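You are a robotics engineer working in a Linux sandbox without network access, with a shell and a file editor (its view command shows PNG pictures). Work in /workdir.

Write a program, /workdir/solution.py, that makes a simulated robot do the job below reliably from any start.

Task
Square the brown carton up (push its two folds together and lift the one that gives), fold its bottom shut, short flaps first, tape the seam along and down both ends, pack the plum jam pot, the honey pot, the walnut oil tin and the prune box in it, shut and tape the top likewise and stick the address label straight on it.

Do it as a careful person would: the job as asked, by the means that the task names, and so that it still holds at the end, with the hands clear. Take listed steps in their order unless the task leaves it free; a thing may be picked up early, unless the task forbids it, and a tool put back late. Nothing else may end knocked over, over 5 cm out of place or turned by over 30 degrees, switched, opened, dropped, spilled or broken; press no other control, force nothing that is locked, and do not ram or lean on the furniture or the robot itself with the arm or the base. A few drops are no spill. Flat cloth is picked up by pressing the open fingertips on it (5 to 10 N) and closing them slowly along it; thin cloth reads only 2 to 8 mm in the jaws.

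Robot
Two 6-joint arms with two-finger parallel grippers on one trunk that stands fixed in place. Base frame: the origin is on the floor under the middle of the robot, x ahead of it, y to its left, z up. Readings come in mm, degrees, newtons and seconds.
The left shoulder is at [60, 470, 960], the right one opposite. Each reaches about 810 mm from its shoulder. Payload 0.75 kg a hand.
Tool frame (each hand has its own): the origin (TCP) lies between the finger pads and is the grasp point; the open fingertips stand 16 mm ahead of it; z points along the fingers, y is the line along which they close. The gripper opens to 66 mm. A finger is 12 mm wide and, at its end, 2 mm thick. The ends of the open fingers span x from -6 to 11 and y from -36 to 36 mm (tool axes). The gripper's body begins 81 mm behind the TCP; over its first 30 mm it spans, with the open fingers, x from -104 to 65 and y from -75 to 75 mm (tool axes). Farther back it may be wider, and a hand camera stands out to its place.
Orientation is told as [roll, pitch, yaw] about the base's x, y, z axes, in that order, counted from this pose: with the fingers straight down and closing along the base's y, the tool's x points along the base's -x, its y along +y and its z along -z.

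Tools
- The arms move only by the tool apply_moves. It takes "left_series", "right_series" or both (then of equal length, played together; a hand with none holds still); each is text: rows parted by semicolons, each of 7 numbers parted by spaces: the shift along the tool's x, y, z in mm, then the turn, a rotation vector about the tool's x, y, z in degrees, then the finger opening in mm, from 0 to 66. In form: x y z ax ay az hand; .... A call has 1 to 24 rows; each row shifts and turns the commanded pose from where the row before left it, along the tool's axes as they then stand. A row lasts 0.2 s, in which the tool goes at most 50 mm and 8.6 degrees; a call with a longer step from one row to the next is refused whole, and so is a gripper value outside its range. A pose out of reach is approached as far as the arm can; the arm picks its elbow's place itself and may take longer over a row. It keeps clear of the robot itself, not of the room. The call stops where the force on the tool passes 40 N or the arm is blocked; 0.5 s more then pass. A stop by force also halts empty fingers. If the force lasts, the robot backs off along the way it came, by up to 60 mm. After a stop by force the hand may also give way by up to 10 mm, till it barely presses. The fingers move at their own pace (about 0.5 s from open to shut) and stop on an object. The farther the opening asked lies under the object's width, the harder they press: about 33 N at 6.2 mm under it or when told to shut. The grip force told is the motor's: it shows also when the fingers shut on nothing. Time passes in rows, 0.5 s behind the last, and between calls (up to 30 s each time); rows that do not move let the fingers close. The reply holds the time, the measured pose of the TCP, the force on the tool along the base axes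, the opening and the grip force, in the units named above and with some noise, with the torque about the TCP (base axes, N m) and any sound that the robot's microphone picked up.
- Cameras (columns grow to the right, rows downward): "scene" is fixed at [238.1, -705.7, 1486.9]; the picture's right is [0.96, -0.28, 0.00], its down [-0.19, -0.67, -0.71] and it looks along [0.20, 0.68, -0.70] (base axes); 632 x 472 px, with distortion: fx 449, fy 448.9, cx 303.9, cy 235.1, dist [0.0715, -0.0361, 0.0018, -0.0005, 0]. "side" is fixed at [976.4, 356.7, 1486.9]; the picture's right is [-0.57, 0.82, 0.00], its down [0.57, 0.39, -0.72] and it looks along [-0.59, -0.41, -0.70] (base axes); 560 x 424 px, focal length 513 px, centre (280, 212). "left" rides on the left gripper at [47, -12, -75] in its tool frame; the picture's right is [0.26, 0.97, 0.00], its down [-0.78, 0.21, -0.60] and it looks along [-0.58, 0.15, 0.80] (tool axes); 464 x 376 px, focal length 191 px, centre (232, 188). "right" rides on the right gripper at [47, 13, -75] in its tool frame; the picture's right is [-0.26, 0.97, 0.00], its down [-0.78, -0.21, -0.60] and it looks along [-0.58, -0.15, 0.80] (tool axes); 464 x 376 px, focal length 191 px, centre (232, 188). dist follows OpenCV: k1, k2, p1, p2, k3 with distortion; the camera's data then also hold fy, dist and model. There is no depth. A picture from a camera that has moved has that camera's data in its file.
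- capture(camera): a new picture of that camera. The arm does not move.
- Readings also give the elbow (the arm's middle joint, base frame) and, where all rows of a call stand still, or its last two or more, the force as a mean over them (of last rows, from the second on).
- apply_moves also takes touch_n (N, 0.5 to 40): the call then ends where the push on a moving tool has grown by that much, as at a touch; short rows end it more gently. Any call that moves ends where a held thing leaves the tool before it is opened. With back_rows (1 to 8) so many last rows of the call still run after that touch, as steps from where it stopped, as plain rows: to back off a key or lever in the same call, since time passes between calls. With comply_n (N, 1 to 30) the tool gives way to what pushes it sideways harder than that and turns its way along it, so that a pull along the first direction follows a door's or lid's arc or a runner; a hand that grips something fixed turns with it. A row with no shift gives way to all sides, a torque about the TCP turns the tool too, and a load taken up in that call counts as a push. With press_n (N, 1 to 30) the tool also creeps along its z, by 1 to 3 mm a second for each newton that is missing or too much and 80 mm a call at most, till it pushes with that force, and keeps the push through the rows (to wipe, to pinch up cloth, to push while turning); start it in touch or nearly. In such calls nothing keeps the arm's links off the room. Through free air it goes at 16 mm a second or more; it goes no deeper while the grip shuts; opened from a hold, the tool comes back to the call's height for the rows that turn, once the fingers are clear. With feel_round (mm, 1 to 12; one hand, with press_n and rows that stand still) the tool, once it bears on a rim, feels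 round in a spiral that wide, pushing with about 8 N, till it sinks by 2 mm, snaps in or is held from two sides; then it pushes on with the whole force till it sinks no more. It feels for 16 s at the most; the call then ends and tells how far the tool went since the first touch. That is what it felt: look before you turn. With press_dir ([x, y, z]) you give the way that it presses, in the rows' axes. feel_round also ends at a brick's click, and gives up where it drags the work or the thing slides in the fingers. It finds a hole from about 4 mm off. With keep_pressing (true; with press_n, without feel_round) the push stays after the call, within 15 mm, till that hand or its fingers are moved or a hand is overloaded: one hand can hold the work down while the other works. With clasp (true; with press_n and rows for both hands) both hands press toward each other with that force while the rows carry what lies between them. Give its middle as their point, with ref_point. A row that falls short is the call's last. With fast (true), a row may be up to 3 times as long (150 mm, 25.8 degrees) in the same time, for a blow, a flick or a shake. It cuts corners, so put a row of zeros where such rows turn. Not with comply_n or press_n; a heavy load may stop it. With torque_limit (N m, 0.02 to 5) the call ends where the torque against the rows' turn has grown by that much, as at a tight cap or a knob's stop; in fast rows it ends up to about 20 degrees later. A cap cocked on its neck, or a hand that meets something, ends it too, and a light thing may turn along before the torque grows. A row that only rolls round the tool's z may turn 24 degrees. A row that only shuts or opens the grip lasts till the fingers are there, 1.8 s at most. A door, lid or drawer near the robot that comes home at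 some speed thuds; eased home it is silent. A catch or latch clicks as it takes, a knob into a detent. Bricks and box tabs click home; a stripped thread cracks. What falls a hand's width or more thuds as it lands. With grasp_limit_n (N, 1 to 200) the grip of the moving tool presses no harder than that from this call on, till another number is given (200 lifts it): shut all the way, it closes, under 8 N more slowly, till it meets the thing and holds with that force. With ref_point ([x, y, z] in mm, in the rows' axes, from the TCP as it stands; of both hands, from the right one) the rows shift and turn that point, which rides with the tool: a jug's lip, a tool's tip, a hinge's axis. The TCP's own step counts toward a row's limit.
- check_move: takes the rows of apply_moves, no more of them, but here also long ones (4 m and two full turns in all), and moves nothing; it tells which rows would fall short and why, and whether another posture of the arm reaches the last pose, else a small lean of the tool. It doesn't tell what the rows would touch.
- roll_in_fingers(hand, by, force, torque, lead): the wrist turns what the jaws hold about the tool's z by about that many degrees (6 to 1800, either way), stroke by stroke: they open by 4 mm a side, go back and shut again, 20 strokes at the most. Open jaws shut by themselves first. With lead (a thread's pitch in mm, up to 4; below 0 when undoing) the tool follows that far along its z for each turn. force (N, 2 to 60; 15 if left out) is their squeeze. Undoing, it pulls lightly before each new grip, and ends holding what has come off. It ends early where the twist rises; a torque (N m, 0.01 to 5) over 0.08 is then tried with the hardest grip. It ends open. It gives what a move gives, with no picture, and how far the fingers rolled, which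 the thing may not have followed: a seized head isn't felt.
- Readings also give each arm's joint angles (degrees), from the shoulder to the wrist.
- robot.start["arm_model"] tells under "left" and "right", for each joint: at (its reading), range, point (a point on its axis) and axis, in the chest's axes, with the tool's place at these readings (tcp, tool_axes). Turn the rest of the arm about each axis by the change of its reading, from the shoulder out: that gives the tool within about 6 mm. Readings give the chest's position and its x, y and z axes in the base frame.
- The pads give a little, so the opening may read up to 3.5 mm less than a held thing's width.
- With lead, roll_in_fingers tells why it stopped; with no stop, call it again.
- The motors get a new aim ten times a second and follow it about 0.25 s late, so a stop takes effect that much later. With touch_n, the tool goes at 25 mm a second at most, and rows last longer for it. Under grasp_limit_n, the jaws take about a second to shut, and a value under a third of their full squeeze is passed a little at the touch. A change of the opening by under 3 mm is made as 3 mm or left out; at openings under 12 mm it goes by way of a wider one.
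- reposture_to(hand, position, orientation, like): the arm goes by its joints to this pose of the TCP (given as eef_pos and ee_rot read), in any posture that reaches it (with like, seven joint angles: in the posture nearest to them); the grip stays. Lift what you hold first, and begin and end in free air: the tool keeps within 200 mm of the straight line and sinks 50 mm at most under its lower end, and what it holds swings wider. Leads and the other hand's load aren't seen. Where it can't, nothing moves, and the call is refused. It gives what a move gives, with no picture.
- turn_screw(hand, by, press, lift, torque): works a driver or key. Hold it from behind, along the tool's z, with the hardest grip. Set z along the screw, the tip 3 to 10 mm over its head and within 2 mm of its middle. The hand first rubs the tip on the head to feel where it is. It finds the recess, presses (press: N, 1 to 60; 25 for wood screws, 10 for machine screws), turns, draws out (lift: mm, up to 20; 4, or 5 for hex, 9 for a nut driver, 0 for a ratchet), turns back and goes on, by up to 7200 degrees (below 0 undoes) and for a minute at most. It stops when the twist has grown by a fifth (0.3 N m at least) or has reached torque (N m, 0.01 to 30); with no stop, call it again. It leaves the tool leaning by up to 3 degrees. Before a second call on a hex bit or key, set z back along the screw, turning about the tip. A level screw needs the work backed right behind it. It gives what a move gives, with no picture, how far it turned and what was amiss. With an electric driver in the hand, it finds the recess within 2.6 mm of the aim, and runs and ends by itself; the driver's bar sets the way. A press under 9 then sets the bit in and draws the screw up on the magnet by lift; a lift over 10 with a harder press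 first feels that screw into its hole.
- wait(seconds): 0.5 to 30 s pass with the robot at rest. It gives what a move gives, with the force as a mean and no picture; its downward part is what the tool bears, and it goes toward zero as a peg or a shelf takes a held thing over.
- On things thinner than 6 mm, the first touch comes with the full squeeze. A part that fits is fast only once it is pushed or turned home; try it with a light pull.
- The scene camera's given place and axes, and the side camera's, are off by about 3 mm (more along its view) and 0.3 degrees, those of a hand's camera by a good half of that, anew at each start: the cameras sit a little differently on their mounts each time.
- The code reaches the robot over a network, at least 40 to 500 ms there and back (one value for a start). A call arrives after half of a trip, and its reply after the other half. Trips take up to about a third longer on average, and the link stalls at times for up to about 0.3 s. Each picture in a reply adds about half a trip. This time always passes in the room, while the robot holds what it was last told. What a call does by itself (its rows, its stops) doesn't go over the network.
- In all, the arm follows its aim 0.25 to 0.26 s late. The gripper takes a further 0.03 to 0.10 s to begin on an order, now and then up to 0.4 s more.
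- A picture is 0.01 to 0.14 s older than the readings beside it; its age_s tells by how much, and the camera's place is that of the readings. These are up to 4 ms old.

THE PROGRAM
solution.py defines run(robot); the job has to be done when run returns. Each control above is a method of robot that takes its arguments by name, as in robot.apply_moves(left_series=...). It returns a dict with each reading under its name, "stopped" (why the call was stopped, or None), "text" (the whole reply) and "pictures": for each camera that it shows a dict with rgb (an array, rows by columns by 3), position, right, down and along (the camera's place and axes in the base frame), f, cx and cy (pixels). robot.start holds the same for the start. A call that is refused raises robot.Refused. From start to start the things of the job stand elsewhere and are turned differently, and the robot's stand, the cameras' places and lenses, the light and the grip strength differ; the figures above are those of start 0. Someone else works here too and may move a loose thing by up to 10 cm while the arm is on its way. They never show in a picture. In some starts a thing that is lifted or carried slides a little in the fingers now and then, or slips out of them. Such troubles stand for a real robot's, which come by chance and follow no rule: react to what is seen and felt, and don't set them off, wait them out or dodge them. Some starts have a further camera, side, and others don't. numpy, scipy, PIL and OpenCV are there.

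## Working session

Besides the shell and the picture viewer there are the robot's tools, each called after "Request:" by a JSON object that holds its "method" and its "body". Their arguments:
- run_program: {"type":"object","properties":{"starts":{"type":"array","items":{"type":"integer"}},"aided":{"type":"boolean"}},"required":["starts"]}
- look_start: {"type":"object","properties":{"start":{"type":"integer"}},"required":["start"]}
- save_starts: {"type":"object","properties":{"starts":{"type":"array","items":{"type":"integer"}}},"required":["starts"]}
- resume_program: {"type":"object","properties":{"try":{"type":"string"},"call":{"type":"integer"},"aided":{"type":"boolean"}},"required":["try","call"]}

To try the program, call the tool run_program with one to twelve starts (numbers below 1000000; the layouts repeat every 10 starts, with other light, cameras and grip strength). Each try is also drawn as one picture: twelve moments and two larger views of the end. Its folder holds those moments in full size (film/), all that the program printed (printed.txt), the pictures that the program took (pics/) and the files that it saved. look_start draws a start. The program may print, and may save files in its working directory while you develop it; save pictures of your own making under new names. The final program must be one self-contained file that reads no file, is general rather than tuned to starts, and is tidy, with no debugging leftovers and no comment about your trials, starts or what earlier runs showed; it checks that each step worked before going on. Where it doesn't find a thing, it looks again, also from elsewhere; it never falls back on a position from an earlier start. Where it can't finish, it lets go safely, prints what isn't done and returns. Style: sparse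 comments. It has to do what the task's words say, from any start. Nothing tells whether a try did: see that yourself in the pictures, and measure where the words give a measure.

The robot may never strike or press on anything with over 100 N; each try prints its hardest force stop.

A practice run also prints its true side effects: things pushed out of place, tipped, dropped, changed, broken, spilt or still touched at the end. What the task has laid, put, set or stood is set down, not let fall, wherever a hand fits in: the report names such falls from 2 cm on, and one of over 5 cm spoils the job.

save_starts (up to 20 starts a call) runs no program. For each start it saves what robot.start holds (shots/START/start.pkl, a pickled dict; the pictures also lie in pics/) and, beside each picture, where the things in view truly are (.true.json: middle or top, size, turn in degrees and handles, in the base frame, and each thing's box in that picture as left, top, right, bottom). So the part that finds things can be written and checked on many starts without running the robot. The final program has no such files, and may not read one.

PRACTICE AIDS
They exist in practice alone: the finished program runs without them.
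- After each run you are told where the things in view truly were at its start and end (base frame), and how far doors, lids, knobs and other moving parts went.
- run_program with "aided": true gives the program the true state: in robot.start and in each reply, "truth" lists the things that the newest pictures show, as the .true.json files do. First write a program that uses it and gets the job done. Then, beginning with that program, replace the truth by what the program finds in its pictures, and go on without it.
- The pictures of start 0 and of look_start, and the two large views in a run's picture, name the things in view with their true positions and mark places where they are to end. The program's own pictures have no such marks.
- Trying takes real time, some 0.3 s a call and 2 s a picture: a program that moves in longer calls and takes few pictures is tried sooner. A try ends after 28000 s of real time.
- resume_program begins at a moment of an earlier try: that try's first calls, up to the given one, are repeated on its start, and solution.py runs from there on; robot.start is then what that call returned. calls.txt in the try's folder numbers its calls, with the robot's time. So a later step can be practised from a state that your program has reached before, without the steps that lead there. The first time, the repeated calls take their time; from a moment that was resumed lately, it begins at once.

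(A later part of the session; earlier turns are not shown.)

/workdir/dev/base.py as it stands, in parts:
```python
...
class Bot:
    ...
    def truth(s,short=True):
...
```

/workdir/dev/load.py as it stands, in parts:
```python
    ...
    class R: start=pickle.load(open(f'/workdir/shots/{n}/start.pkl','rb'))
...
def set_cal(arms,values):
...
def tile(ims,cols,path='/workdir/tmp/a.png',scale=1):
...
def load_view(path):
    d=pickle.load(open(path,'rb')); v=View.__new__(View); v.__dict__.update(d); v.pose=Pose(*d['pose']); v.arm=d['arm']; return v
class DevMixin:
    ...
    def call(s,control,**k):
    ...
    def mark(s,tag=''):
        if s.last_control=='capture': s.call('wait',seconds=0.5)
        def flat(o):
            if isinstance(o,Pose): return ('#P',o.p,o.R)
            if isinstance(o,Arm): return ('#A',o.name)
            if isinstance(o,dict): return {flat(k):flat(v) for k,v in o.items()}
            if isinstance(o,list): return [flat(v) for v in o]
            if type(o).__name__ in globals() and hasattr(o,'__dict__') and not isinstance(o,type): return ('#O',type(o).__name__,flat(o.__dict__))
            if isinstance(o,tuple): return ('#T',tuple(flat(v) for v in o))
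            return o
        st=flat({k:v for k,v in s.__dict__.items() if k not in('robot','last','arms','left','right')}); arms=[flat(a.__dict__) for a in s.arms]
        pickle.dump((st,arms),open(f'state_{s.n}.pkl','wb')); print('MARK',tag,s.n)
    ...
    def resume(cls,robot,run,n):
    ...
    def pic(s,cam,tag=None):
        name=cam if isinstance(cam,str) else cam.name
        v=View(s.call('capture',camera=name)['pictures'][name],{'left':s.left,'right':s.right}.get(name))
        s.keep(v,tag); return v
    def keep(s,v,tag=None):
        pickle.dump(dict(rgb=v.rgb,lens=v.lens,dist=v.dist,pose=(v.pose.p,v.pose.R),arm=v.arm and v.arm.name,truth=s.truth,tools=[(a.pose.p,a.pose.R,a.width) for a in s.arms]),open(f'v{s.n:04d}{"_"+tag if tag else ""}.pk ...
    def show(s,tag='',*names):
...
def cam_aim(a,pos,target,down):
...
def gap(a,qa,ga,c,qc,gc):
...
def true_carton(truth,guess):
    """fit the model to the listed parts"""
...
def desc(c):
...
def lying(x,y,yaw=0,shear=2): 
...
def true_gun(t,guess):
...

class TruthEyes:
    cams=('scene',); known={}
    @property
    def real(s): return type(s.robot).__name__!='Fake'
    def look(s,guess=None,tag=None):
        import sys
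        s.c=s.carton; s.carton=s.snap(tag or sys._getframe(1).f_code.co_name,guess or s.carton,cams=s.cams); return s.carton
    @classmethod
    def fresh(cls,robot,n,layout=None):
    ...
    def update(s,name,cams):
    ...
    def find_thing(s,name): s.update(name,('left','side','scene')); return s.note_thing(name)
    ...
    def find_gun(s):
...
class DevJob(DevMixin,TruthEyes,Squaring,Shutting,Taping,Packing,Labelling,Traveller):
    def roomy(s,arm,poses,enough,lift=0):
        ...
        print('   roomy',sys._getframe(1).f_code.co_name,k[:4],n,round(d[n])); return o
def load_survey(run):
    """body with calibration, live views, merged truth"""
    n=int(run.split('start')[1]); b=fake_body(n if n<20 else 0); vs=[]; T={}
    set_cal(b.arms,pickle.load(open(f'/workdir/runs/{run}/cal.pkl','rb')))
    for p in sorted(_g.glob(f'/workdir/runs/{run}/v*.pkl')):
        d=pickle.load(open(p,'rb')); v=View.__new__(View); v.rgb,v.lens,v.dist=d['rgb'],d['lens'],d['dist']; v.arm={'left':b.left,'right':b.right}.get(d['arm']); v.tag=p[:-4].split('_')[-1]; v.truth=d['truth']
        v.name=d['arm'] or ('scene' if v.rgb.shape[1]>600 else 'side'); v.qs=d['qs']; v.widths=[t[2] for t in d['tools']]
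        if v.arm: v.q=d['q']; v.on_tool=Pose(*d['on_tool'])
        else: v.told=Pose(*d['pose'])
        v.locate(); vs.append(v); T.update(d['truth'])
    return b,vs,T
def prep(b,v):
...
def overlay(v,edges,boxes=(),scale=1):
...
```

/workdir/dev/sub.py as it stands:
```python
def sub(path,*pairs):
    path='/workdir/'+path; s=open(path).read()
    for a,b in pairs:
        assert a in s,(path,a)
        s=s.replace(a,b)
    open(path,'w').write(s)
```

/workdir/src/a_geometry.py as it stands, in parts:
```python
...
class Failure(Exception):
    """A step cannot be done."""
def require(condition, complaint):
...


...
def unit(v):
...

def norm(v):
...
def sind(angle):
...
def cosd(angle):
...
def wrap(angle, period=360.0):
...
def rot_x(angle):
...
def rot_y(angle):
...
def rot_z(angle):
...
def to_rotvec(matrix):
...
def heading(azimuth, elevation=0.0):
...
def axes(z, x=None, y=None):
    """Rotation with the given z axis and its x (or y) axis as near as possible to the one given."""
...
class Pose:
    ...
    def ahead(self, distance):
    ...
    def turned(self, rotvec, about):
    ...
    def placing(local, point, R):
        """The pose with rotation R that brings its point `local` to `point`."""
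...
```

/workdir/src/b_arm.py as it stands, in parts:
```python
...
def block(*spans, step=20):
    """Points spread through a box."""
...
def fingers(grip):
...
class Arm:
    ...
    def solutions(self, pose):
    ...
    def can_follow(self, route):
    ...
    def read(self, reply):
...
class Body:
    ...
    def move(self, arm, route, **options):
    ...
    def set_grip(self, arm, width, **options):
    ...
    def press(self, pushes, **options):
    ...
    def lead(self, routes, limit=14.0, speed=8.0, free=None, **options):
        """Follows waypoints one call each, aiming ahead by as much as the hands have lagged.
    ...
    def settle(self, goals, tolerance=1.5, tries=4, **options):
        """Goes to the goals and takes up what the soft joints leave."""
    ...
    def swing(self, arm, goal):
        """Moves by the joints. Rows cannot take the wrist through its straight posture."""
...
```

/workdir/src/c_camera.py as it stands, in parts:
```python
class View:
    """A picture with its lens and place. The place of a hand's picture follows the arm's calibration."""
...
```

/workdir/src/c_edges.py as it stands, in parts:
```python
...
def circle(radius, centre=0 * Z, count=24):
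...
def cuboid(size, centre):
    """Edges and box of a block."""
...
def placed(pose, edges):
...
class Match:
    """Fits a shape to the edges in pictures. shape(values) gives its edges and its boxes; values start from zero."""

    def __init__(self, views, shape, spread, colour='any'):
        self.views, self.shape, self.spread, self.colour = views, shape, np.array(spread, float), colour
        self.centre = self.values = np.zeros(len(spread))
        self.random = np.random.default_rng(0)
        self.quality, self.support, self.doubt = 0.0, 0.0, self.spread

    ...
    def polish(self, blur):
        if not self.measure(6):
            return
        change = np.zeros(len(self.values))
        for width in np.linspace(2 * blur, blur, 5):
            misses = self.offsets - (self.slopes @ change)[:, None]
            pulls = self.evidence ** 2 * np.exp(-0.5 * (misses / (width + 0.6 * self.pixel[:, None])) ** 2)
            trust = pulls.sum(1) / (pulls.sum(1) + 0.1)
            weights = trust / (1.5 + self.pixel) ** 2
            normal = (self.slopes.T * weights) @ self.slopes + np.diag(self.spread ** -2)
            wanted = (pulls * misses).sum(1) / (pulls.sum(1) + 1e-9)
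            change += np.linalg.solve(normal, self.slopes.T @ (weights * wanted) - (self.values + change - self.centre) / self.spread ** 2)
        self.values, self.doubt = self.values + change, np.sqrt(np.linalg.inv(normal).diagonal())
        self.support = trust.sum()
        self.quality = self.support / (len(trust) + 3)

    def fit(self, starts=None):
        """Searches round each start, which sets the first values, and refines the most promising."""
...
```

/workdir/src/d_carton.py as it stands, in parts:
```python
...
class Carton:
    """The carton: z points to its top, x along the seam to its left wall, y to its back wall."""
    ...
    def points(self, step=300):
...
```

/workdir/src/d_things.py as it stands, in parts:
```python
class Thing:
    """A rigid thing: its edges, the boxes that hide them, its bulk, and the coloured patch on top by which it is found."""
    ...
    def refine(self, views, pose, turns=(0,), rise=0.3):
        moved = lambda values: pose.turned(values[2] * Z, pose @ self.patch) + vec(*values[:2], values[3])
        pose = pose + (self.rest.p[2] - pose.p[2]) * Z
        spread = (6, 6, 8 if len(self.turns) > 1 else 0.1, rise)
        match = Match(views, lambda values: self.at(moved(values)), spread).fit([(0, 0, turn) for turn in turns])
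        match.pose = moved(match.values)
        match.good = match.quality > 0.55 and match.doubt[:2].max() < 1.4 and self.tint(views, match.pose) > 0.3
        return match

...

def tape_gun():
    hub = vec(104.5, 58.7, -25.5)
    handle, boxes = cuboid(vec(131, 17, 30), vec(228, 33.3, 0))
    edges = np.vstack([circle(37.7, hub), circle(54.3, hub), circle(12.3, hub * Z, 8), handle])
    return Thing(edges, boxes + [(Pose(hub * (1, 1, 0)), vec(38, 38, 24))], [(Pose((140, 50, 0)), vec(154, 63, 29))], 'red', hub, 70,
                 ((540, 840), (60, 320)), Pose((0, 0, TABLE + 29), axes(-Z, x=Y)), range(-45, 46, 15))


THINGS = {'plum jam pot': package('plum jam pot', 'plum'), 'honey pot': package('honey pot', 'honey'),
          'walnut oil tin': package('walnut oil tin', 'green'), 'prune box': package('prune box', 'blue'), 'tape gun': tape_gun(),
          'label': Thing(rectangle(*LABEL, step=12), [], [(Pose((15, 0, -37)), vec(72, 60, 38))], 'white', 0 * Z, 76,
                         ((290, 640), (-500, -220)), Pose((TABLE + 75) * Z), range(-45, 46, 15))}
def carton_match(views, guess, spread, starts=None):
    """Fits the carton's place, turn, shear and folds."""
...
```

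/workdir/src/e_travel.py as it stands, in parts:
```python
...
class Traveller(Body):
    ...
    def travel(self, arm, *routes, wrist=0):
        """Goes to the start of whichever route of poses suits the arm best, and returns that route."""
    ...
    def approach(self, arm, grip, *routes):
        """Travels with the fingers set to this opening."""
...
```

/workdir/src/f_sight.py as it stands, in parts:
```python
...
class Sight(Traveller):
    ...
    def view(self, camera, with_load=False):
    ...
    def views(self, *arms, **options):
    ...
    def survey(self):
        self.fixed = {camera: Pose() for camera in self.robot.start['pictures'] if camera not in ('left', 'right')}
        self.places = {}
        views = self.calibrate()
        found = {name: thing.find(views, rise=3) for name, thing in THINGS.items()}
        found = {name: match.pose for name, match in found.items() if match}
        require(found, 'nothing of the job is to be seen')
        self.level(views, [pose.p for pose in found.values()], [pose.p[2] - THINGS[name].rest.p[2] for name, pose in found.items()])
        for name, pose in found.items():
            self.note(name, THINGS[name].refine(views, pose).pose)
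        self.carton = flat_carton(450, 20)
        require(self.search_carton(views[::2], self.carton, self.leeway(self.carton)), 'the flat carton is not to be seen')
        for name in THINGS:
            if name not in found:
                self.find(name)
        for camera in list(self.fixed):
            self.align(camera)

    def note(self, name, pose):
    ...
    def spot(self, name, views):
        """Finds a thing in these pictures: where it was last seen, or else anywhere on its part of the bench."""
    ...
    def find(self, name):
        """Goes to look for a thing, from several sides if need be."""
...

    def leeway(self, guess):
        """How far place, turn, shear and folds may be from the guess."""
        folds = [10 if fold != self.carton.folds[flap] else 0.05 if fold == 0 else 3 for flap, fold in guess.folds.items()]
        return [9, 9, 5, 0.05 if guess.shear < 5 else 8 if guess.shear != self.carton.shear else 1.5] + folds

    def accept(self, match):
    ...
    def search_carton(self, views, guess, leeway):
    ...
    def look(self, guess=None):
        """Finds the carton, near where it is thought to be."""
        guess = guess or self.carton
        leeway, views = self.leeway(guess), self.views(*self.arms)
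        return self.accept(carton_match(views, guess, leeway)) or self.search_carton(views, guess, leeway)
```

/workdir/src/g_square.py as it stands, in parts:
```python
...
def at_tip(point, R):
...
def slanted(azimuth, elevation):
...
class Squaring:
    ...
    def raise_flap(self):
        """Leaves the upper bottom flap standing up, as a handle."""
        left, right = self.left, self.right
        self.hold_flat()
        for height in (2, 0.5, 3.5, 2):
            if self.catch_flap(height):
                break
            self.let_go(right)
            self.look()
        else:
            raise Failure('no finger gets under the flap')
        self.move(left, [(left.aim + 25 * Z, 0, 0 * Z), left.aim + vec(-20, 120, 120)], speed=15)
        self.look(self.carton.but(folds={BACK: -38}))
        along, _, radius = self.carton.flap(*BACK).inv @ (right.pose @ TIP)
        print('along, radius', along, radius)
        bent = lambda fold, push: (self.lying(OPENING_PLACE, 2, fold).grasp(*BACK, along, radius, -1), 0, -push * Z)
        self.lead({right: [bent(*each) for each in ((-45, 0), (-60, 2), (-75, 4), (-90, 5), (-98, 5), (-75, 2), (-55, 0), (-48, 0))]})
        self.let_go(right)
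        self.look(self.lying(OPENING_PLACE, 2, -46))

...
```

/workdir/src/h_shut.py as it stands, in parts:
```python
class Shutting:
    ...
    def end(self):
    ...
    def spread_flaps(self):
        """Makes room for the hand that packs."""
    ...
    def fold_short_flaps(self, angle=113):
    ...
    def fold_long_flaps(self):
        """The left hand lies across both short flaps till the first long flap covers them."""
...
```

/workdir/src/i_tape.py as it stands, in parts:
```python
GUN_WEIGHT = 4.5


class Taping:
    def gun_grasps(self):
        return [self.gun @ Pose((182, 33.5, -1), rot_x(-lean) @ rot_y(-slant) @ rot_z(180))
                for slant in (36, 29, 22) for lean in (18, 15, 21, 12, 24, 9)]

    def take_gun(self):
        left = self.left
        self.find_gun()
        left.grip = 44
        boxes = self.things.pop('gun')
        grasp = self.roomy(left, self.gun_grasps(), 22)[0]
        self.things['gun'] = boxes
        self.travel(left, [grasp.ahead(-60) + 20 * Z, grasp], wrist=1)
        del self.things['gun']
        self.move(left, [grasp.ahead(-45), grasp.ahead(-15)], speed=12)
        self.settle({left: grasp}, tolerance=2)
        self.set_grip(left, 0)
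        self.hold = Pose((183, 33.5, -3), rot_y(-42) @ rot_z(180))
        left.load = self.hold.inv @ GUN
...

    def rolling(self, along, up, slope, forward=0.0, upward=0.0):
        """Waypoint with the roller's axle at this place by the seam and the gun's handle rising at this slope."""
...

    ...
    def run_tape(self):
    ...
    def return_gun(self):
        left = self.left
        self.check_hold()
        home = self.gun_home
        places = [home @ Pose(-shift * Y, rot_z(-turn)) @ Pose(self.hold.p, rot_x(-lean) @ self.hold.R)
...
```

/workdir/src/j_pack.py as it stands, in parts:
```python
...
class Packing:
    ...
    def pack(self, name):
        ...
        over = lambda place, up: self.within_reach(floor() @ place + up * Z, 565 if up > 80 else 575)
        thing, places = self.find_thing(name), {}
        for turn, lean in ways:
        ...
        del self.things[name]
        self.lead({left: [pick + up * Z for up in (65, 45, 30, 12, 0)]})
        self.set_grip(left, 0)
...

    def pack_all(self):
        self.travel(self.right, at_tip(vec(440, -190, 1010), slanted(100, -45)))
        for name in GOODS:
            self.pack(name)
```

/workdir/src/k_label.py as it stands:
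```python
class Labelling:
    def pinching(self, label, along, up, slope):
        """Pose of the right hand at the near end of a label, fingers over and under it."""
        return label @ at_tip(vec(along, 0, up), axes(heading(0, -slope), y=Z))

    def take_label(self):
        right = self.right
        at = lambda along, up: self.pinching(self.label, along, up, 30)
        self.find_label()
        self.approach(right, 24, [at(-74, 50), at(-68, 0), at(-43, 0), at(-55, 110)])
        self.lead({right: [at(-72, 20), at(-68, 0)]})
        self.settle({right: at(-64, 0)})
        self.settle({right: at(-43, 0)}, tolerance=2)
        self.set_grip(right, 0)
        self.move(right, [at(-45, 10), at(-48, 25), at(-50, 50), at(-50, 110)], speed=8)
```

View /workdir/tmp/b.png

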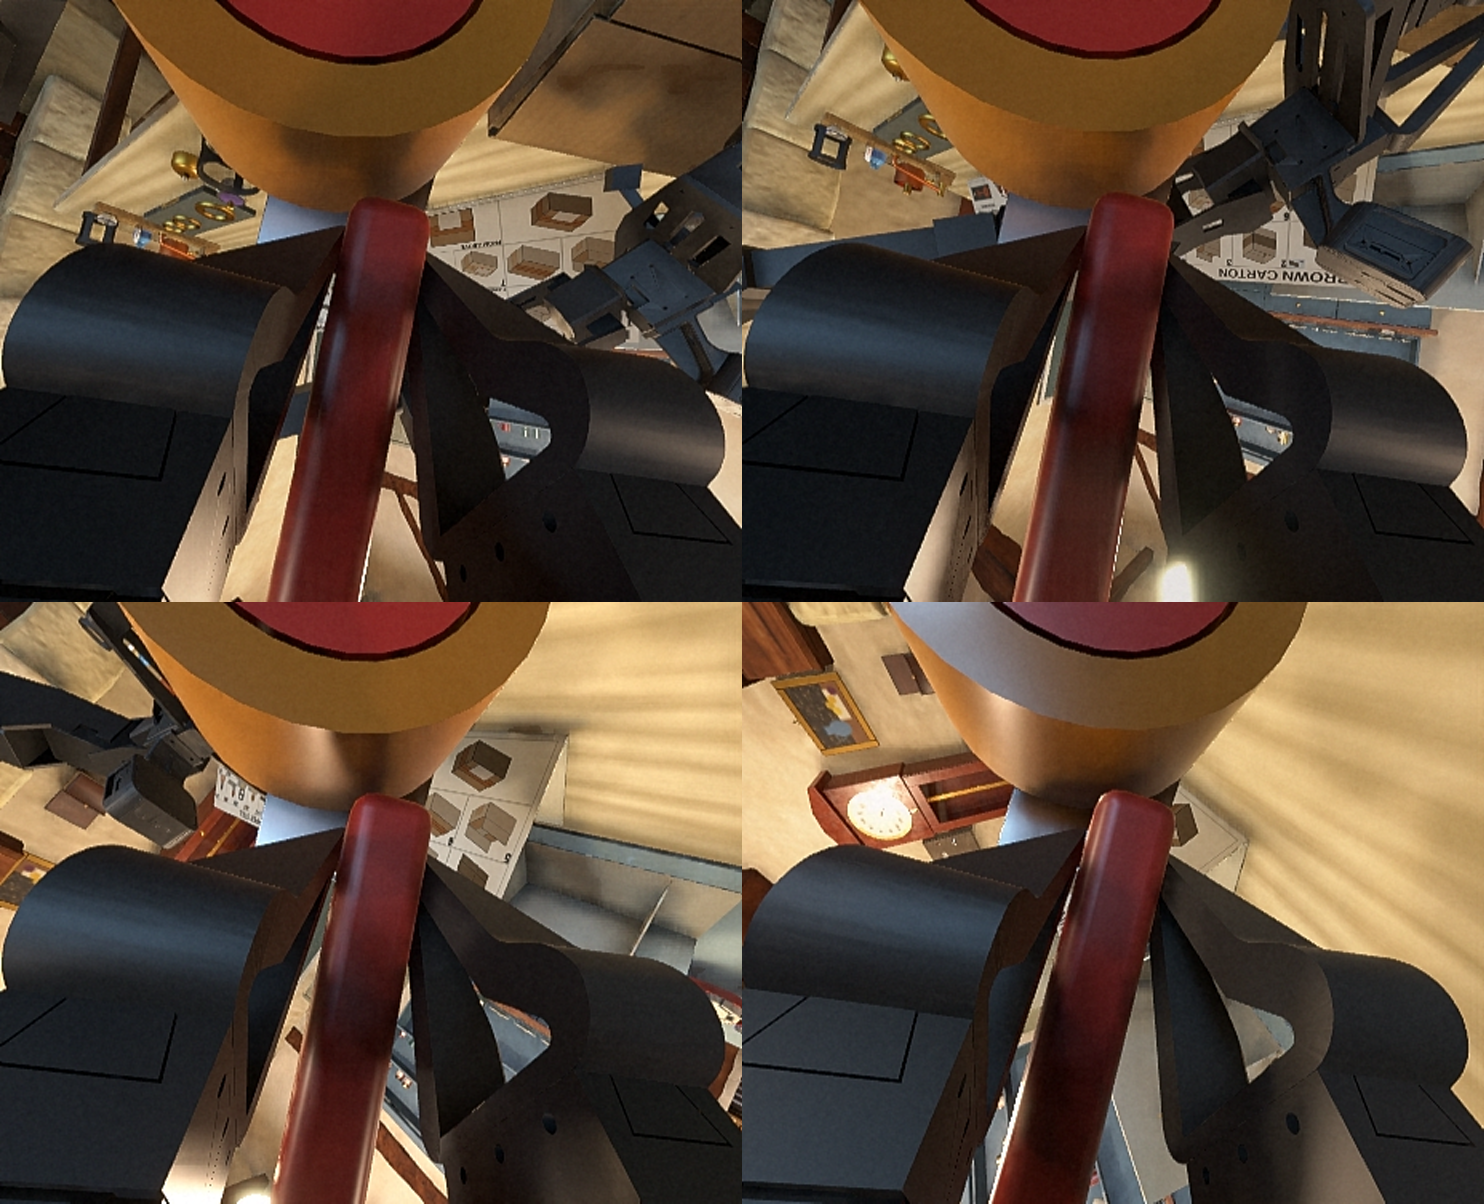

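```bash
cd /workdir; python - <<'E'
import sys; sys.path.insert(0,'dev')
from sub import sub
sub('src/c_edges.py',("def __init__(self, views, shape, spread, colour='any'):\n        self.views, self.shape, self.spread, self.colour = views, shape, np.array(spread, float), colour\n",
"def __init__(self, views, shape, spread, colour='any', slack=1.5):\n        self.views, self.shape, self.spread, self.colour = views, shape, np.array(spread, float), colour\n        self.slack = slack\n"),
("weights = trust / (1.5 + self.pixel) ** 2","weights = trust / (self.slack + self.pixel) ** 2"))
E
cat > tmp/t.py <<'E'
exec(open('/workdir/dev/load.py').read())
b=DevJob.resume(None,'075_start3',263); L=b.left
H0=Pose((183,33.5,2),rot_y(-42)@rot_z(180))
hold=lambda x:Pose(H0.p+vec(x[1],x[5],x[2]),rot_z(x[4])@rot_x(x[3])@rot_y(x[0])@H0.R)
def model(g):
    hub=vec(104.5,58.7,-25.5); handle,boxes=cuboid(vec(131-g[0],17+g[1],30+g[2]),vec(228+g[0]/2,33.3+g[3],0))
    far=circle(54.3+g[5],hub*(1,1,-1)+g[4]*Z,36); far=far[far[:,0,0]>130]
    return np.vstack([circle(37.7+g[6],hub,36),circle(54.3+g[5],hub,36),far,handle]),boxes
D=[]
fs=sorted(_g.glob(f'runs/075_start3/v*.pkl'))
for f,f2 in zip(fs,fs[1:]):
    v=load_view(f)
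    if v.arm!='left' or not 19<v.tools[0][2]<25: continue
    v.arm=L; v.widths=[t[2] for t in v.tools]; v.qs=[a.solutions(Pose(*t[:2]))[0] for a,t in zip(b.arms,v.tools)]; prep(b,v)
    T=dict(v.truth); T.update(load_view(f2).truth); g=true_gun(T,L.pose@H0.inv); D.append((v,L.pose,g,g.inv@L.pose))
def at(P,g):
    e,bx=model(g); return placed(P,e),[(P@f,h) for f,h in bx]
G=np.zeros(7)
if 1:
  o=[]
  for v,P,g,h in D:
    r=to_rotvec(h.R@H0.R.T); x0=vec(r[1],h.p[0]-183,h.p[2]-2,0,r[2],h.p[1]-33.5)
    m=Match([v],lambda x:at(P@hold(x0+x[:6]).inv,np.r_[0,x[6:]]),(.3,.5,.5,3,.5,.5,2,2,1,2,.5,.5),slack=0.3).fit(); print(m.values,round(m.quality,2)); o.append(m.values[6:])
  G=np.r_[0,np.median(o,0)]; print(G)
for k,(v,P,g,h) in enumerate(D):
    m=Match([v],lambda x:at(P@hold(x).inv,G),(8,4,3,4,1.5,1),slack=0.3).fit([(0,),(12,),(-12,)]); H=hold(m.values)
    print(m.values,m.doubt,f'q{m.quality:.2f} n{m.support:.0f}','truth',h.p-H0.p,to_rotvec(h.R@H0.R.T),'roller diff',g.R.T@((P@H.inv).p-g.p))
    if k in(0,3): cv2.imwrite(f'tmp/p{k}.png',overlay(v,*at(P@H.inv,G),scale=1.5))
tile([cv2.imread(f'tmp/p{k}.png') for k in (0,3)],2)
E
python tmp/t.py
```

```text
[-0.1  0.4  0.  -0.7  1.1 -0.1 -3.  -1.2 -1.1 -0.9 -0.7 -0.3] 0.71
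[ 0.1  0.9  0.6  0.4  0.1 -0.5 -0.7  0.   0.  -1.  -0.5 -0.6] 0.76
[ 0.1 -0.1 -0.1 -1.5 -0.1 -0.1 -1.6 -2.1 -0.6 -2.2 -0.2 -0.4] 0.7
[ 0.1 -0.3 -0.2 -0.6  0.1  0.5 -1.5 -1.3 -1.1 -2.   0.   0. ] 0.79
[ 0.  -0.  -0.1 -1.2  0.1 -0.4 -1.6 -1.6 -1.  -0.6 -0.4 -0.4] 0.78
[ 0.1  0.7  0.6 -1.2  0.1 -0.3 -1.3 -1.8 -0.6 -3.  -0.5 -0.6] 0.76
[ 0.   0.1  0.1 -0.4 -0.  -0.1  0.6 -0.1  0.  -1.7 -0.1  0. ] 0.67
[ 0.1  0.2  0.1 -1.   0.2 -0.1 -2.6 -2.  -0.2 -2.  -0.3 -0.3] 0.73
[ 0.  -0.3 -0.2 -0.8  0.   0.  -2.5 -1.7 -1.1 -0.5 -0.1 -0.2] 0.78
[-0.  -0.  -0.  -1.8 -0.2  0.1 -1.5 -1.  -1.3 -0.5 -0.2 -0.1] 0.78
[ 0.  -1.6 -1.4 -0.8 -1.3 -0.3 -0.3]
[ 2.6 -0.4 -1.  -0.7  1.5  0.7] [0.6 0.4 0.7 0.5 0.2 0.2] q0.75 n34 truth [-2.2  0.4  0.4] [-10.6   2.8  -0.1] roller diff [-2.5  4.2  7.1]
[ 1.3  0.3 -0.6  0.2  0.6 -1. ] [1.  0.8 1.2 0.7 0.3 0.3] q0.72 n28 truth [-0.6 -0.6 -1.9] [4.1 0.7 0.5] roller diff [-1.   1.1 -5.3]
[ 3.   0.6 -1.4 -1.5  0.5 -0.7] [0.8 0.6 0.8 0.6 0.2 0.2] q0.74 n33 truth [ 0.3 -0.6 -0.3] [0.2 1.4 0.5] roller diff [-0.2  0.3 -4.9]
[ 1.8  1.1 -0.4 -0.7 -2.1 -0.5] [0.6 0.4 0.6 0.5 0.2 0.2] q0.81 n43 truth [ 1.9 -1.5 -0.3] [ 0.2  1.3 -2.3] roller diff [ 0.7 -0.2 -2. ]
[-0.4  3.3  0.1 -1.8 -1.3 -1. ] [0.6 0.5 0.6 0.5 0.2 0.2] q0.76 n40 truth [ 3.2 -1.1 -0.3] [ 0.2  0.3 -1.7] roller diff [-0.4  1.2  0.6]
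[ 2.1  0.6  1.2 -0.9  0.6 -0.1] [0.6 0.4 0.7 0.5 0.3 0.3] q0.74 n32 truth [-0.4  0.3  0.7] [0.4 0.7 0.2] roller diff [-1.1  1.8 -5.9]
[ 0.8  2.5  0.8  0.5  1.6 -0.6] [0.9 0.8 1.2 0.8 0.4 0.3] q0.67 n25 truth [ 1.7 -0.9  1.8] [-1.1  0.6  0.9] roller diff [-1.1  1.6  1. ]
[ 2.8  2.   1.2 -1.9  0.5 -0.6] [0.9 0.7 0.9 0.6 0.2 0.2] q0.71 n31 truth [ 1.9 -0.4  1.3] [0.7 0.9 0.5] roller diff [ 0.1  0.4 -7.6]
[ 0.9  3.3  0.8 -0.5 -2.2 -1.3] [0.6 0.4 0.6 0.5 0.2 0.2] q0.78 n40 truth [ 3.6 -1.9  1.2] [-0.3  0.5 -2.8] roller diff [ 0.1  1.1 -1. ]
[-0.7  5.9  1.9 -1.6 -1.4 -0.6] [0.7 0.5 0.7 0.5 0.2 0.2] q0.77 n38 truth [ 5.6 -1.3  2.2] [ 0.2 -0.6 -1.8] roller diff [-0.4  0.6 -0.4]
```

```bash
cd /workdir; cp -r src old/src_078; python - <<'E'
import sys; sys.path.insert(0,'dev')
from sub import sub
sub('src/d_things.py',
("        pose = pose + (self.rest.p[2] - pose.p[2]) * Z\n",""),
("""def tape_gun():
    hub = vec(104.5, 58.7, -25.5)
    handle, boxes = cuboid(vec(131, 17, 30), vec(228, 33.3, 0))
    edges = np.vstack([circle(37.7, hub), circle(54.3, hub), circle(12.3, hub * Z, 8), handle])
    return Thing(edges, boxes + [(Pose(hub * (1, 1, 0)), vec(38, 38, 24))], [(Pose((140, 50, 0)), vec(154, 63, 29))], 'red', hub, 70,
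                 ((540, 840), (60, 320)), Pose((0, 0, TABLE + 29), axes(-Z, x=Y)), range(-45, 46, 15))
""",'''def tape_gun():
    """Its origin is the middle of the roller; x points to the handle, y to the roll, z down when it lies."""
    hub = vec(104.5, 58.7, -25.5)
    handle, boxes = cuboid(vec(131, 15.5, 28.5), vec(228, 32.6, 0))
    far_rim = circle(54, hub + 49.7 * Z, 36)
    edges = np.vstack([circle(37.5, hub, 36), circle(54, hub, 36), far_rim[far_rim[:, 0, 0] > 130], circle(12.3, hub * Z, 8), handle])
    roll = [(Pose(hub * (1, 1, 0), rot_z(turn)), vec(47, 25, 24)) for turn in (0, 60, 120)]
    return Thing(edges, boxes + roll, [(Pose((140, 50, 0)), vec(154, 63, 29))], 'red', hub, 70,
                 ((540, 840), (60, 320)), Pose((0, 0, TABLE + 29), axes(-Z, x=Y)), range(-45, 46, 15))
'''))
sub('src/f_sight.py',
("self.note(name, THINGS[name].refine(views, pose).pose)","self.note(name, THINGS[name].refine(views, self.note(name, pose)).pose)"),
("""    def leeway(self, guess):""",'''    def close_in(self, arm, name, routes, **options):
        """Goes to the start of one of routes(place) and looks whether the thing is still there. Returns that route."""
        place = self.places[name]
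        for _ in range(4):
            del self.things[name]
            choices = routes(place)
            self.note(name, place)
            route = self.travel(arm, *choices, **options)
            self.call('wait', seconds=0.5)
            seen = self.spot(name, [self.view(arm.name)])
            if seen and norm(seen.p - place.p) < 10 and place.gap(seen)[1] < 8:
                del self.things[name]
                return [seen @ place.inv @ pose for pose in route]
            place = seen or self.find(name)
        raise Failure(f'the {name} does not stay in sight')

    def leeway(self, guess):'''),
("0.05 if fold == 0 else 3","0.05 if abs(fold) < 1 else 3"),
("""        return self.accept(carton_match(views, guess, leeway)) or self.search_carton(views, guess, leeway)""",
"""        self.carton = guess
        return self.accept(carton_match(views, guess, leeway)) or self.search_carton(views, guess, leeway)"""))
sub('src/g_square.py',("        print('along, radius', along, radius)\n",""))
s=open('src/i_tape.py').read()
a=s.index('class Taping'); b=s.index('    def rolling')
s=s[:a]+'''USUAL_HOLD = Pose((183, 33.5, 2), rot_y(-41) @ rot_z(180))


class Taping:
    def gun_routes(self, gun):
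        grasps = [gun @ Pose((182, 33.5, -1), rot_x(-lean) @ rot_y(-slant) @ rot_z(180))
                  for slant in (36, 29, 22) for lean in (18, 15, 21, 12, 24, 9)]
        grasp = self.roomy(self.left, grasps, 22)[0]
        return [[grasp.ahead(-60) + 20 * Z, grasp]]

    def check_hold(self):
        """Sees how the gun lies in the fingers."""
        left, last = self.left, self.hold
        hold = lambda values: Pose(vec(last.p[0], *USUAL_HOLD.p[1:]) + values[[1, 5, 2]],
                                   rot_z(values[4]) @ rot_x(values[3]) @ rot_y(values[0]) @ last.R)
        shape = lambda values: THINGS['tape gun'].at(left.pose @ hold(values).inv)
        match = Match([self.view('left', with_load=True)], shape, (8, 4, 2, 3, 1.5, 1), slack=0.3).fit([(0,), (14,), (-14,)])
        require(15 < left.width < 28 and match.quality > 0.45, 'the tape gun is not in the hand')
        self.hold = Pose(hold(match.values).p, rot_y(match.values[0]) @ last.R)
        left.load, left.push_at = self.hold.inv @ GUN, self.hold.inv.p

    def take_gun(self):
        left = self.left
        left.grip = 44
        self.find('tape gun')
        grasp = self.close_in(left, 'tape gun', self.gun_routes, wrist=1)[1]
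        self.move(left, [grasp.ahead(-45), grasp.ahead(-15)], speed=12)
        self.settle({left: grasp}, tolerance=2)
        self.set_grip(left, 0)
        self.hold = USUAL_HOLD
        left.load = self.hold.inv @ GUN
        inward = (left.shoulder - grasp.p) * vec(1, 1, 0)
        drawn = lambda reach, up: grasp + unit(inward) * max(0, norm(inward) - reach) + up * Z
        # The shoulder cannot lift the gun at full stretch.
        self.move(left, [(drawn(615, 8), 0, Z), (drawn(604, 35), 0, GUN_WEIGHT * Z), drawn(598, 80), drawn(560, 200)], speed=10)

'''+s[b:]
s=s.replace("GUN_WEIGHT = 4.5\n\n\n","GUN_WEIGHT = 4.5\n")
s=s.replace("home = self.gun_home","home = self.places['tape gun']").replace("self.find_gun()","self.spot('tape gun', [self.view('left')]) or self.find('tape gun')")
s+='''
    def tape(self):
        self.take_gun()
        self.run_tape()
        self.return_gun()
'''
open('src/i_tape.py','w').write(s)
s=open('src/j_pack.py').read()
a=s.index('        thing, places = self.find_thing(name), {}'); b=s.index('        self.lead({left: [pick + up * Z')
s=s[:a]+'''        places = {}

        def routes(thing):
            places.clear()
            for turn, lean in ways:
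                hold = Pose((height - 6) * Z, axes(vec(-sind(lean), 0, -cosd(lean)), x=X))
                for angle in floor().yaw + turn + np.arange(-120, 121, 20) if 'pot' in name else (thing.yaw, thing.yaw + 180):
                    places[Pose(thing.p, rot_z(angle)) @ hold] = Pose(R=rot_z(turn)) @ hold
            route = lambda pick: [pick + 70 * Z, pick, pick + 190 * Z] + [over(places[pick], up) for up in (175, 120, 0)]
            return list(map(route, self.roomy(left, [pick for pick in places if left.can_follow(route(pick))], 18, 120)))

        left.grip = min(OPEN, width + 22)
        pick = self.close_in(left, name, routes)[1]
        place = places[min(places, key=lambda each: each.gap(pick)[1])]
'''+s[b:]
open('src/j_pack.py','w').write(s)
open('src/k_label.py','w').write('''class Labelling:
    def pinching(self, label, along, up, slope):
        """Pose of the right hand at the near end of a label, fingers over and under it."""
        return label @ at_tip(vec(along, 0, up), axes(heading(0, -slope), y=Z))

    def take_label(self):
        right = self.right
        right.grip = 24
        self.find('label')
        self.close_in(right, 'label', lambda label: [[self.pinching(label, *each, 30) for each in ((-80, 70), (-68, 0), (-43, 0), (-55, 110))]])
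        label = self.note('label', self.places['label'])
        at = lambda along, up: self.pinching(label, along, up, 30)
        self.lead({right: [at(-74, 40), at(-72, 20), at(-68, 0)]})
        self.settle({right: at(-64, 0)})
        self.settle({right: at(-43, 0)}, tolerance=2)
        self.set_grip(right, 0)
        self.move(right, [at(-45, 10), at(-48, 25), at(-50, 50), at(-50, 110)], speed=8)

    def lay_label(self):
        """The label's far half is laid on the carton and pressed on before the fingers let go of its near end."""
        left, right = self.left, self.right
        goal = lambda: self.top @ Pose((0, -32, 1))
        at = lambda *place: self.pinching(goal(), *place)
        dab = lambda along, up, across=0: goal() @ at_tip(vec(along, across, up), slanted(-110, -45))
        right.load = block((-38, 38), (-40, 0), (16, 110))
        self.travel(right, [at(-40, 110, 10), at(-40, 60, 10), at(-43, 3, 26)], wrist=np.sign(right.aim_q[4]))
        right.load = np.zeros((0, 3))
        self.approach(left, 30, [dab(60, 110, 90), dab(35, 0)])
        self.look()
        self.lead({right: [at(*each) for each in ((-40, 70, 10), (-40, 50, 10), (-41, 35, 12), (-42, 20, 18), (-43, 8, 24), (-43, 5, 25))]}, rest=1)
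        self.lead({left: [dab(45, 50, 20), dab(35, 20), (dab(35, 2), 30, -3 * Z)]})
        self.press({left: -8 * Z}, rest=1)
        self.move(right, (right.aim + 5 * Z, 14), rest=2)
        self.move(right, [at(-62, 12, 25), at(-80, 25, 25)], speed=5, rest=1)
        self.move(right, at(-130, 80, 25))
        for along in (10, -15, -45, 50):
            self.move(left, [(left.aim + 20 * Z, 30, 0 * Z), dab(along, 18)])
            self.move(left, (dab(along, 0), 30, -8 * Z), rest=1)
        self.move(left, [(left.aim + 30 * Z, 30, 0 * Z), dab(0, 120, 40)])
        self.look()

    def label(self):
        self.take_label()
        self.lay_label()
''')
s=open('src/h_shut.py').read()
s+='''
    def shut(self):
        self.fold_short_flaps()
        self.fold_long_flaps()
'''
open('src/h_shut.py','w').write(s)
open('src/m_job.py','w').write('''class Job(Squaring, Shutting, Taping, Packing, Labelling, Sight):
    def steps(self):
        return [('finding the things', self.survey), ('squaring the carton', self.square_up),
                ('shutting the bottom', self.shut), ('taping the bottom', self.tape), ('turning the carton over', self.turn_over),
                ('packing', self.pack_all), ('shutting the top', self.shut), ('taping the top', self.tape), ('labelling', self.label)]
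''')
sub('src/j_pack.py',("    def pack_all(self):\n","    def pack_all(self):\n        self.spread_flaps()\n"))
E
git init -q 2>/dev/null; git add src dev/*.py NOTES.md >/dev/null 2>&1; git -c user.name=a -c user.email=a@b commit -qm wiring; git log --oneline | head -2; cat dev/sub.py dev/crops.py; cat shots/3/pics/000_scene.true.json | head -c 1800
```

```text
def sub(path,*pairs):
    path='/workdir/'+path; s=open(path).read()
    for a,b in pairs:
        assert a in s,(path,a)
        s=s.replace(a,b)
    open(path,'w').write(s)
# python dev/crops.py RUN cam x y z half scale cols [n n n] -> tmp/a.png ; cam in scene|side|left|right
import sys
exec(open('/workdir/dev/load.py').read())
run,cam=sys.argv[1:3]; x,y,z,h,sc,cols=map(float,sys.argv[3:9]); want=[int(a) for a in sys.argv[9:]]; ims=[]; h=int(h)
for p in sorted(_g.glob(f'/workdir/runs/{run}*/v*.pkl')):
    v=load_view(p); n=int(os.path.basename(p)[1:5]); name=v.arm or ('scene' if v.rgb.shape[1]>600 else 'side')
    if name not in cam.split(',') or want and n not in want: continue
    im=v.rgb[:,:,::-1]
    if h:
        c=v.project(vec(x,y,z)).astype(int); im=cv2.copyMakeBorder(im,h,h,h,h,0)[max(0,c[1]):max(0,c[1])+2*h,max(0,c[0]):max(0,c[0])+2*h]
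    im=cv2.resize(im,None,fx=sc,fy=sc,interpolation=cv2.INTER_CUBIC if sc>1 else cv2.INTER_AREA); cv2.putText(im,str(n),(3,14),0,0.5,(255,255,0)); ims.append(im)
tile(ims,int(cols))
{"time_s": 0.0, "things": [{"name": "brown carton", "centre": [473.0, 35.0, 742.0], "size": [220.0, 101.0, 4.0], "yaw": -90.0, "tilt": 0, "foot_top_z": [740.0, 743.0]}, {"name": "plum jam pot", "centre": [407.0, 255.0, 771.0], "size": [52.0, 52.0, 62.0], "yaw": -152.0, "tilt": 0, "foot_top_z": [740.0, 802.0], "box": [163, 172, 185, 206]}, {"name": "brown carton inside", "top": [428.0, 35.0, 818.0], "size": [208.0, 138.0], "yaw": -90.0}, {"name": "honey pot", "centre": [384.0, 364.0, 771.0], "size": [52.0, 52.0, 62.0], "yaw": 133.0, "tilt": 0, "foot_top_z": [740.0, 802.0]}, {"name": "walnut oil tin", "centre": [505.0, 248.0, 770.0], "size": [40.0, 70.0, 60.0], "yaw": 145.0, "tilt": 0, "foot_top_z": [740.0, 800.0], "box": [198, 157, 221, 193]}, {"name": "prune box", "centre": [498.0, 345.0, 760.0], "size": [45.0, 85.0, 40.0], "yaw": 54.0, "tilt": 0, "foot_top_z": [740.0, 780.0], "box": [170, 146, 209, 169]}, {"name": "address label", "centre": [410.0, -340.0, 815.0], "size": [76.0, 114.0, 0.0], "yaw": -90.0, "tilt": 0, "foot_top_z": [814.0, 816.0], "box": [283, 343, 368, 421]}, {"name": "brown carton back bottom flap", "centre": [384.0, -115.0, 751.0], "handles": [[354.0, -151.0, 751.0]], "moves": "turns", "axis": [0.0, -1.0, 0.0], "pivot": [422.0, -115.0, 751.0], "now": 0.0, "shut_open": [90.0, 0.0], "box": [201, 264, 291, 364]}, {"name": "brown carton left bottom flap", "centre": [388.0, 70.0, 748.0], "handles": [[358.0, 46.0, 749.0]], "moves": "turns", "axis": [0.0, -1.0, 0.03], "pivot": [426.0, 70.0, 748.0], "now": 0.0, "shut_open": [90.0, 0.0], "box": [172, 222, 234, 279]}, {"name": "brown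 carton right bottom flap", "centre": [388.0, -150.0, 744.0], "handles": [[358.0, -126.0, 744.0]], "moves": "turns", "axis": [0.0, 1.0, -0.03], "pivot": [426.0, -150.0, 744.0], "nowbash: git: command not found
bash: git: command not found
```

```bash
cd /workdir; python - <<'E'
import re
s=open('dev/load.py').read()
a=s.index('class TruthEyes:'); b=s.index('def load_survey')
open('old/truth_eyes.py','w').write(s[a:b])
s=s[:a]+s[b:]
s=s.replace("if k not in('robot','last','arms','left','right')}","if k not in('robot','last','arms','left','right') and k[0]!='_'}")
s=s.replace("v.arm=d['arm']; return v","v.arm=d['arm']; v.name=v.arm or ('scene' if v.rgb.shape[1]>600 else 'side')\n    if 'free' in d: v.image=np.dstack([cv2.GaussianBlur(v.rgb,(0,0),0.6),cv2.imdecode(d['free'],0)])\n    return v")
s=s.replace("pickle.dump(dict(rgb=v.rgb,lens=v.lens,dist=v.dist,pose=(v.pose.p,v.pose.R),arm=v.arm and v.arm.name,truth=s.truth,","pickle.dump(dict(free=cv2.imencode('.png',v.image[...,3])[1],q=getattr(v,'q',None),on_tool=v.arm and (v.on_tool.p,v.on_tool.R),qs=[a.q for a in s.arms],rgb=v.rgb,lens=v.lens,dist=v.dist,pose=(v.pose.p,v.pose.R),arm=v.arm and v.arm.name,truth=s.truth,")
s=s.replace("""        v=View(s.call('capture',camera=name)['pictures'][name],{'left':s.left,'right':s.right}.get(name))
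        s.keep(v,tag); return v""","        return s.view(name)")
s+="exec(compile(open('/workdir/dev/job.py').read(),'/workdir/dev/job.py','exec'))\n"
open('dev/load.py','w').write(s)
E
cat > dev/job.py <<'E'
# Watch: the real Job, logging against the truth (aided) into dev.txt. DryJob: no pictures, for dev/dry.py
import traceback,contextlib
def fc(c): return (c.pose.p,c.pose.R,c.shear,dict(c.folds))
def uc(t): return Carton(Pose(t[0],t[1]),t[2],t[3])
def where(k=2):
    f=sys._getframe(k); o=[]
    while f and len(o)<2:
        if '/src/' in f.f_code.co_filename and f.f_code.co_name not in('look','expect','spot','<lambda>','<listcomp>'): o.append(f'{f.f_code.co_name}:{f.f_lineno}')
        f=f.f_back
    return o[0] if o else '?'
TRUE_NAME={'label':'address label','tape gun':'red tape gun'}
def true_place(T,name,guess):
    if name=='tape gun': return true_gun(T,guess)
    t=T[TRUE_NAME.get(name,name)]; return Pose(vec(*t['centre'])-(GOODS[name][2]/2*Z if name in GOODS else 0),rot_z(guess.yaw+wrap(t['yaw']+90-guess.yaw,180)))
def cerr(c,t):
    d=t.pose.inv@c.pose.p; tilt=norm(to_rotvec(c.pose.R@t.pose.R.T)[:2]); yaw=to_rotvec(c.pose.R@t.pose.R.T)[2]
    f={f"{s[0]}{'t' if e>0 else 'b'}":round(v-t.folds[s,e]) for (s,e),v in c.folds.items() if abs(v-t.folds[s,e])>4}
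    worst=max(norm(c.points()-t.points()))
    return worst,f"err{(c.pose.p-t.pose.p).round(1).tolist()} yaw{yaw:.1f} tilt{tilt:.0f} sh{c.shear-t.shear:.1f} {f or ''} worst{worst:.0f}"
class Watch(DevMixin,Job):
    hybrid=False; gauge=Pose(); _recent=(); _seen={}; _match=None; known={}
    def call(s,control,**k):
        r=super().call(control,**k)
        if control=='capture' and r.get('truth'):
            s._seen={**s._seen,**s.truth}
            for n,t in s.truth.items():
                o=s.known.get(n)
                if o and n in [*GOODS,'red tape gun','address label'] and norm(vec(*t['centre'])-o['centre'])>6 and s.left.grip>0 and s.right.grip>0: print('   MOVED',s.n,n,o['centre'],t['centre'],t['tilt'])
            s.known={**s.known,**s.truth}
        return r
    def view(s,camera,**k):
        v=super().view(camera,**k); s.keep(v); s._recent=[*s._recent[-30:],s.n]; return v
    def true(s,guess):
        if not any(n[:2] in('c','c ') for n in s._seen): return None
        t=true_carton(s._seen,guess.but(s.gauge.inv@guess.pose)); return t.but(s.gauge@t.pose)
    def accept(s,m): s._match=m; s._fits+=1; return super().accept(m)
    _fits=0
    def look(s,guess=None,*a,**k):
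        before=s.carton; g=guess or before; s._seen={}; n0=s.n; s._fits=0; t0=time.process_time(); err=None
        try: ok=super().look(guess,*a,**k)
        except Failure as e: err=e; ok=False
        t=s.true(g); m=s._match; w,e=cerr(s.carton,t) if t else (0,'')
        print(f"L{s.n} {where()} {'' if ok is not False else 'UNSEEN '}q{m.quality:.2f} n{m.support:.0f} f{s._fits} {time.process_time()-t0:.1f}s {e} {'BAD' if w>9 else ''}\n      {desc(t or s.carton)}")
        pickle.dump(dict(views=[n for n in s._recent if n>n0],before=fc(before),guess=fc(g),fit=fc(s.carton),true=t and fc(t),where=where()),open(f'look{s.n:04d}.pkl','wb'))
        if s.hybrid and t and (w>9 or ok is False): s.carton=t; s.things['carton']=t.boxes(); return True
        if err: raise err
        return ok
    def perr(s,name):
        if TRUE_NAME.get(name,name) not in s.known: return ''
        P=s.places[name]; t=s.gauge@true_place(s.known,name,s.gauge.inv@P); return f"err{(P.p-t.p).round(1).tolist()} yaw{0 if 'pot' in name else wrap(P.yaw-t.yaw):.1f}"
    def spot(s,name,views,*a,**k):
        t0=time.process_time(); p=super().spot(name,views,*a,**k); print(f'S{s.n} {where()} {name}',(f'{p.p} {p.yaw:.0f} '+s.perr(name)) if p else 'UNSEEN',f'{time.process_time()-t0:.1f}s'); return p
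    def align(s,camera):
        m=super().align(camera); print('align',camera,m.values,f'q{m.quality:.2f} n{m.support:.0f}',camera in s.fixed); return m
    def survey(s):
        t0=time.process_time(); super().survey()
        pickle.dump([(a.offsets,a.base.p,a.base.R,a.mount.p,a.mount.R) for a in s.arms],open('arms.pkl','wb'))
        if s.known:
            ns=[n for n in s.places if n!='tape gun']; A=np.array([true_place(s.known,n,s.places[n]).p for n in ns]); B=np.array([s.places[n].p for n in ns])
            mk=lambda x:Pose(vec(*x[:2],0)).turned(x[2]*Z,vec(470,0,0)); x=least_squares(lambda x:(mk(x)@A-B)[:,:2].ravel(),np.zeros(3),loss='soft_l1').x; s.gauge=mk(x); print('gauge',x,f'cpu{time.process_time()-t0:.0f}')
            for n in s.places: print('  ',n,s.places[n].p,round(s.places[n].yaw),s.perr(n))
            s._seen=s.known; t=s.true(s.carton); print('   carton',f'q{s._match.quality:.2f}',cerr(s.carton,t)[1],desc(t))
    def check_hold(s):
        L=s.left; s._seen={}
        try: return super().check_hold()
        finally:
            o=f"H{s.n} {where()} {s.hold.p} g{to_rotvec(s.hold.R@rot_z(180))[1]:.1f} w{L.width} roller{s.top.inv@(L.pose@s.hold.inv.p)}"
            if 'red tape gun' in s._seen:
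                g=s.gauge@true_gun(s._seen,s.gauge.inv@L.pose@s.hold.inv); h=g.inv@L.pose; o+=f" TRUE {h.p} {to_rotvec(h.R@rot_z(180))} roller{s.top.inv@g.p}"
            print(o)
    def set_grip(s,arm,width,**k):
        r=super().set_grip(arm,width,**k)
        if width==0: print(f'   grip{s.n} {where()} {arm.name[0]} w{arm.width}')
        return r
class DryJob(DevMixin,Job):
    def survey(s):
        T={}; layout=int(sys.argv[1])%10; s.fixed={}; s.places={}
        for f in _g.glob(f'/workdir/shots/{layout}/pics/*.true.json')+_g.glob(f'/workdir/shots/1{layout}/pics/*.true.json'):
            for t in json.load(open(f))['things']: T[t['name']]=t
        set_cal(s.arms,pickle.load(open('/workdir/dev/cal3.pkl','rb')))
        for a,q in zip(s.arms,SURVEY[[0,2]]): s.swing(a,q); a.camera=cam_aim(a,0*Z,Z,Y).inv
        c=T['brown carton']; s.carton=lying(*c['centre'][:2],c['yaw']+90); s.things['carton']=s.carton.boxes()
        x,y,w={0:(724,195,5),5:(710,190,5),6:(703,182,0),7:(708,193,0),8:(708,175,-3),9:(690,187,4)}.get(layout,(692,186,0))
        s.note('tape gun',Pose.placing(vec(103,60.5,0),vec(x-5,y-12,769),rot_z(w)@np.column_stack([Y,X,-Z])))
        for n in [*GOODS,'label']: s.note(n,true_place(T,n,Pose()))
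    def view(s,*a,**k): return None
    def spot(s,name,*a,**k): return s.note(name,s.places[name])
    def look(s,guess=None,*a,**k): s.carton=guess or s.carton; s.things['carton']=s.carton.boxes(); return True
    def check_hold(s): s.left.push_at=s.hold.inv.p
    def mark(s,tag=''): pass
def main(robot,first=0,last=99,resume=None,hybrid=False,steps=None,cls=None):
    dry=type(robot).__name__=='Fake'; cls=DryJob if dry else cls or Watch; t0=time.time(); out='all done'
    with contextlib.redirect_stdout(sys.stdout if dry else open('dev.txt','w',buffering=1)):
        b=cls.resume(robot,*resume) if resume else cls(robot); b.hybrid=hybrid
        for k,(name,step) in enumerate(steps(b) if steps else b.steps()):
            if not first<=k<=last: continue
            try: step()
            except Exception as e:
                if dry: raise
                out=f'FAILED {name} at {b.n}: {e!r}'; print(out,''.join(traceback.format_tb(e.__traceback__)[-6:]))
                try: b.views(*b.arms)
                except Exception: pass
                break
            b.mark(f'{k} {name} real{time.time()-t0:.0f} cpu{time.process_time():.0f}')
    print(out); return b
E
cat > solution.py <<'E'
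exec(open('/workdir/dev/load.py').read())
def run(robot): main(robot,hybrid=True)
E
python dev/dry.py 3 2>&1 | tail -30
```

```text
step               calls  q2 L,R  margin   |q4|   gap  furniture
open_sleeve         32    74   78   14   37   12   17   24    2   75 <<
run_tape            35    52   68   37   29   41    8   18   52   77 <<
return_gun           9    45  116    5   63   66   18  270    0   77 <<
turn_over           17    51  116   12   41   72   12  226   77    0 <<
close_in             3    59   88    6   52   76   74  333   77   77 <<
run_tape            36    57   64   33   19   28   10   18   43   77 <<
return_gun           8    45  118    5   58   66   21  249    0   77 <<
Traceback (most recent call last):
  File "/workdir/dev/dry.py", line 40, in <module>
    runpy.run_path(os.environ.get('SOL','/workdir/solution.py'))['run'](F)
    ~~~~~~~~~~~~~~~~~~~~~~~~~~~~~~~~~~~~~~~~~~~~~~~~~~~~~~~~~~~~~~~~~~~^^^
  File "/workdir/solution.py", line 2, in run
    def run(robot): main(robot,hybrid=True)
                    ~~~~^^^^^^^^^^^^^^^^^^^
  File "/workdir/dev/job.py", line 97, in main
    try: step()
         ~~~~^^
  File "/workdir/src/k_label.py", line 44, in label
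    self.lay_label()
    ~~~~~~~~~~~~~~^^
  File "/workdir/src/k_label.py", line 26, in lay_label
    self.travel(right, [at(-40, 110, 10), at(-40, 60, 10), at(-43, 3, 26)], wrist=np.sign(right.aim_q[4]))
    ~~~~~~~~~~~^^^^^^^^^^^^^^^^^^^^^^^^^^^^^^^^^^^^^^^^^^^^^^^^^^^^^^^^^^^^^^^^^^^^^^^^^^^^^^^^^^^^^^^^^^^
  File "/workdir/src/e_travel.py", line 94, in travel
    raise Failure(f'the {arm.name} arm finds no way to {np.round(poses[0].p)}')
<run_path>.Failure: the right arm finds no way to [390. -37. 957.]
```

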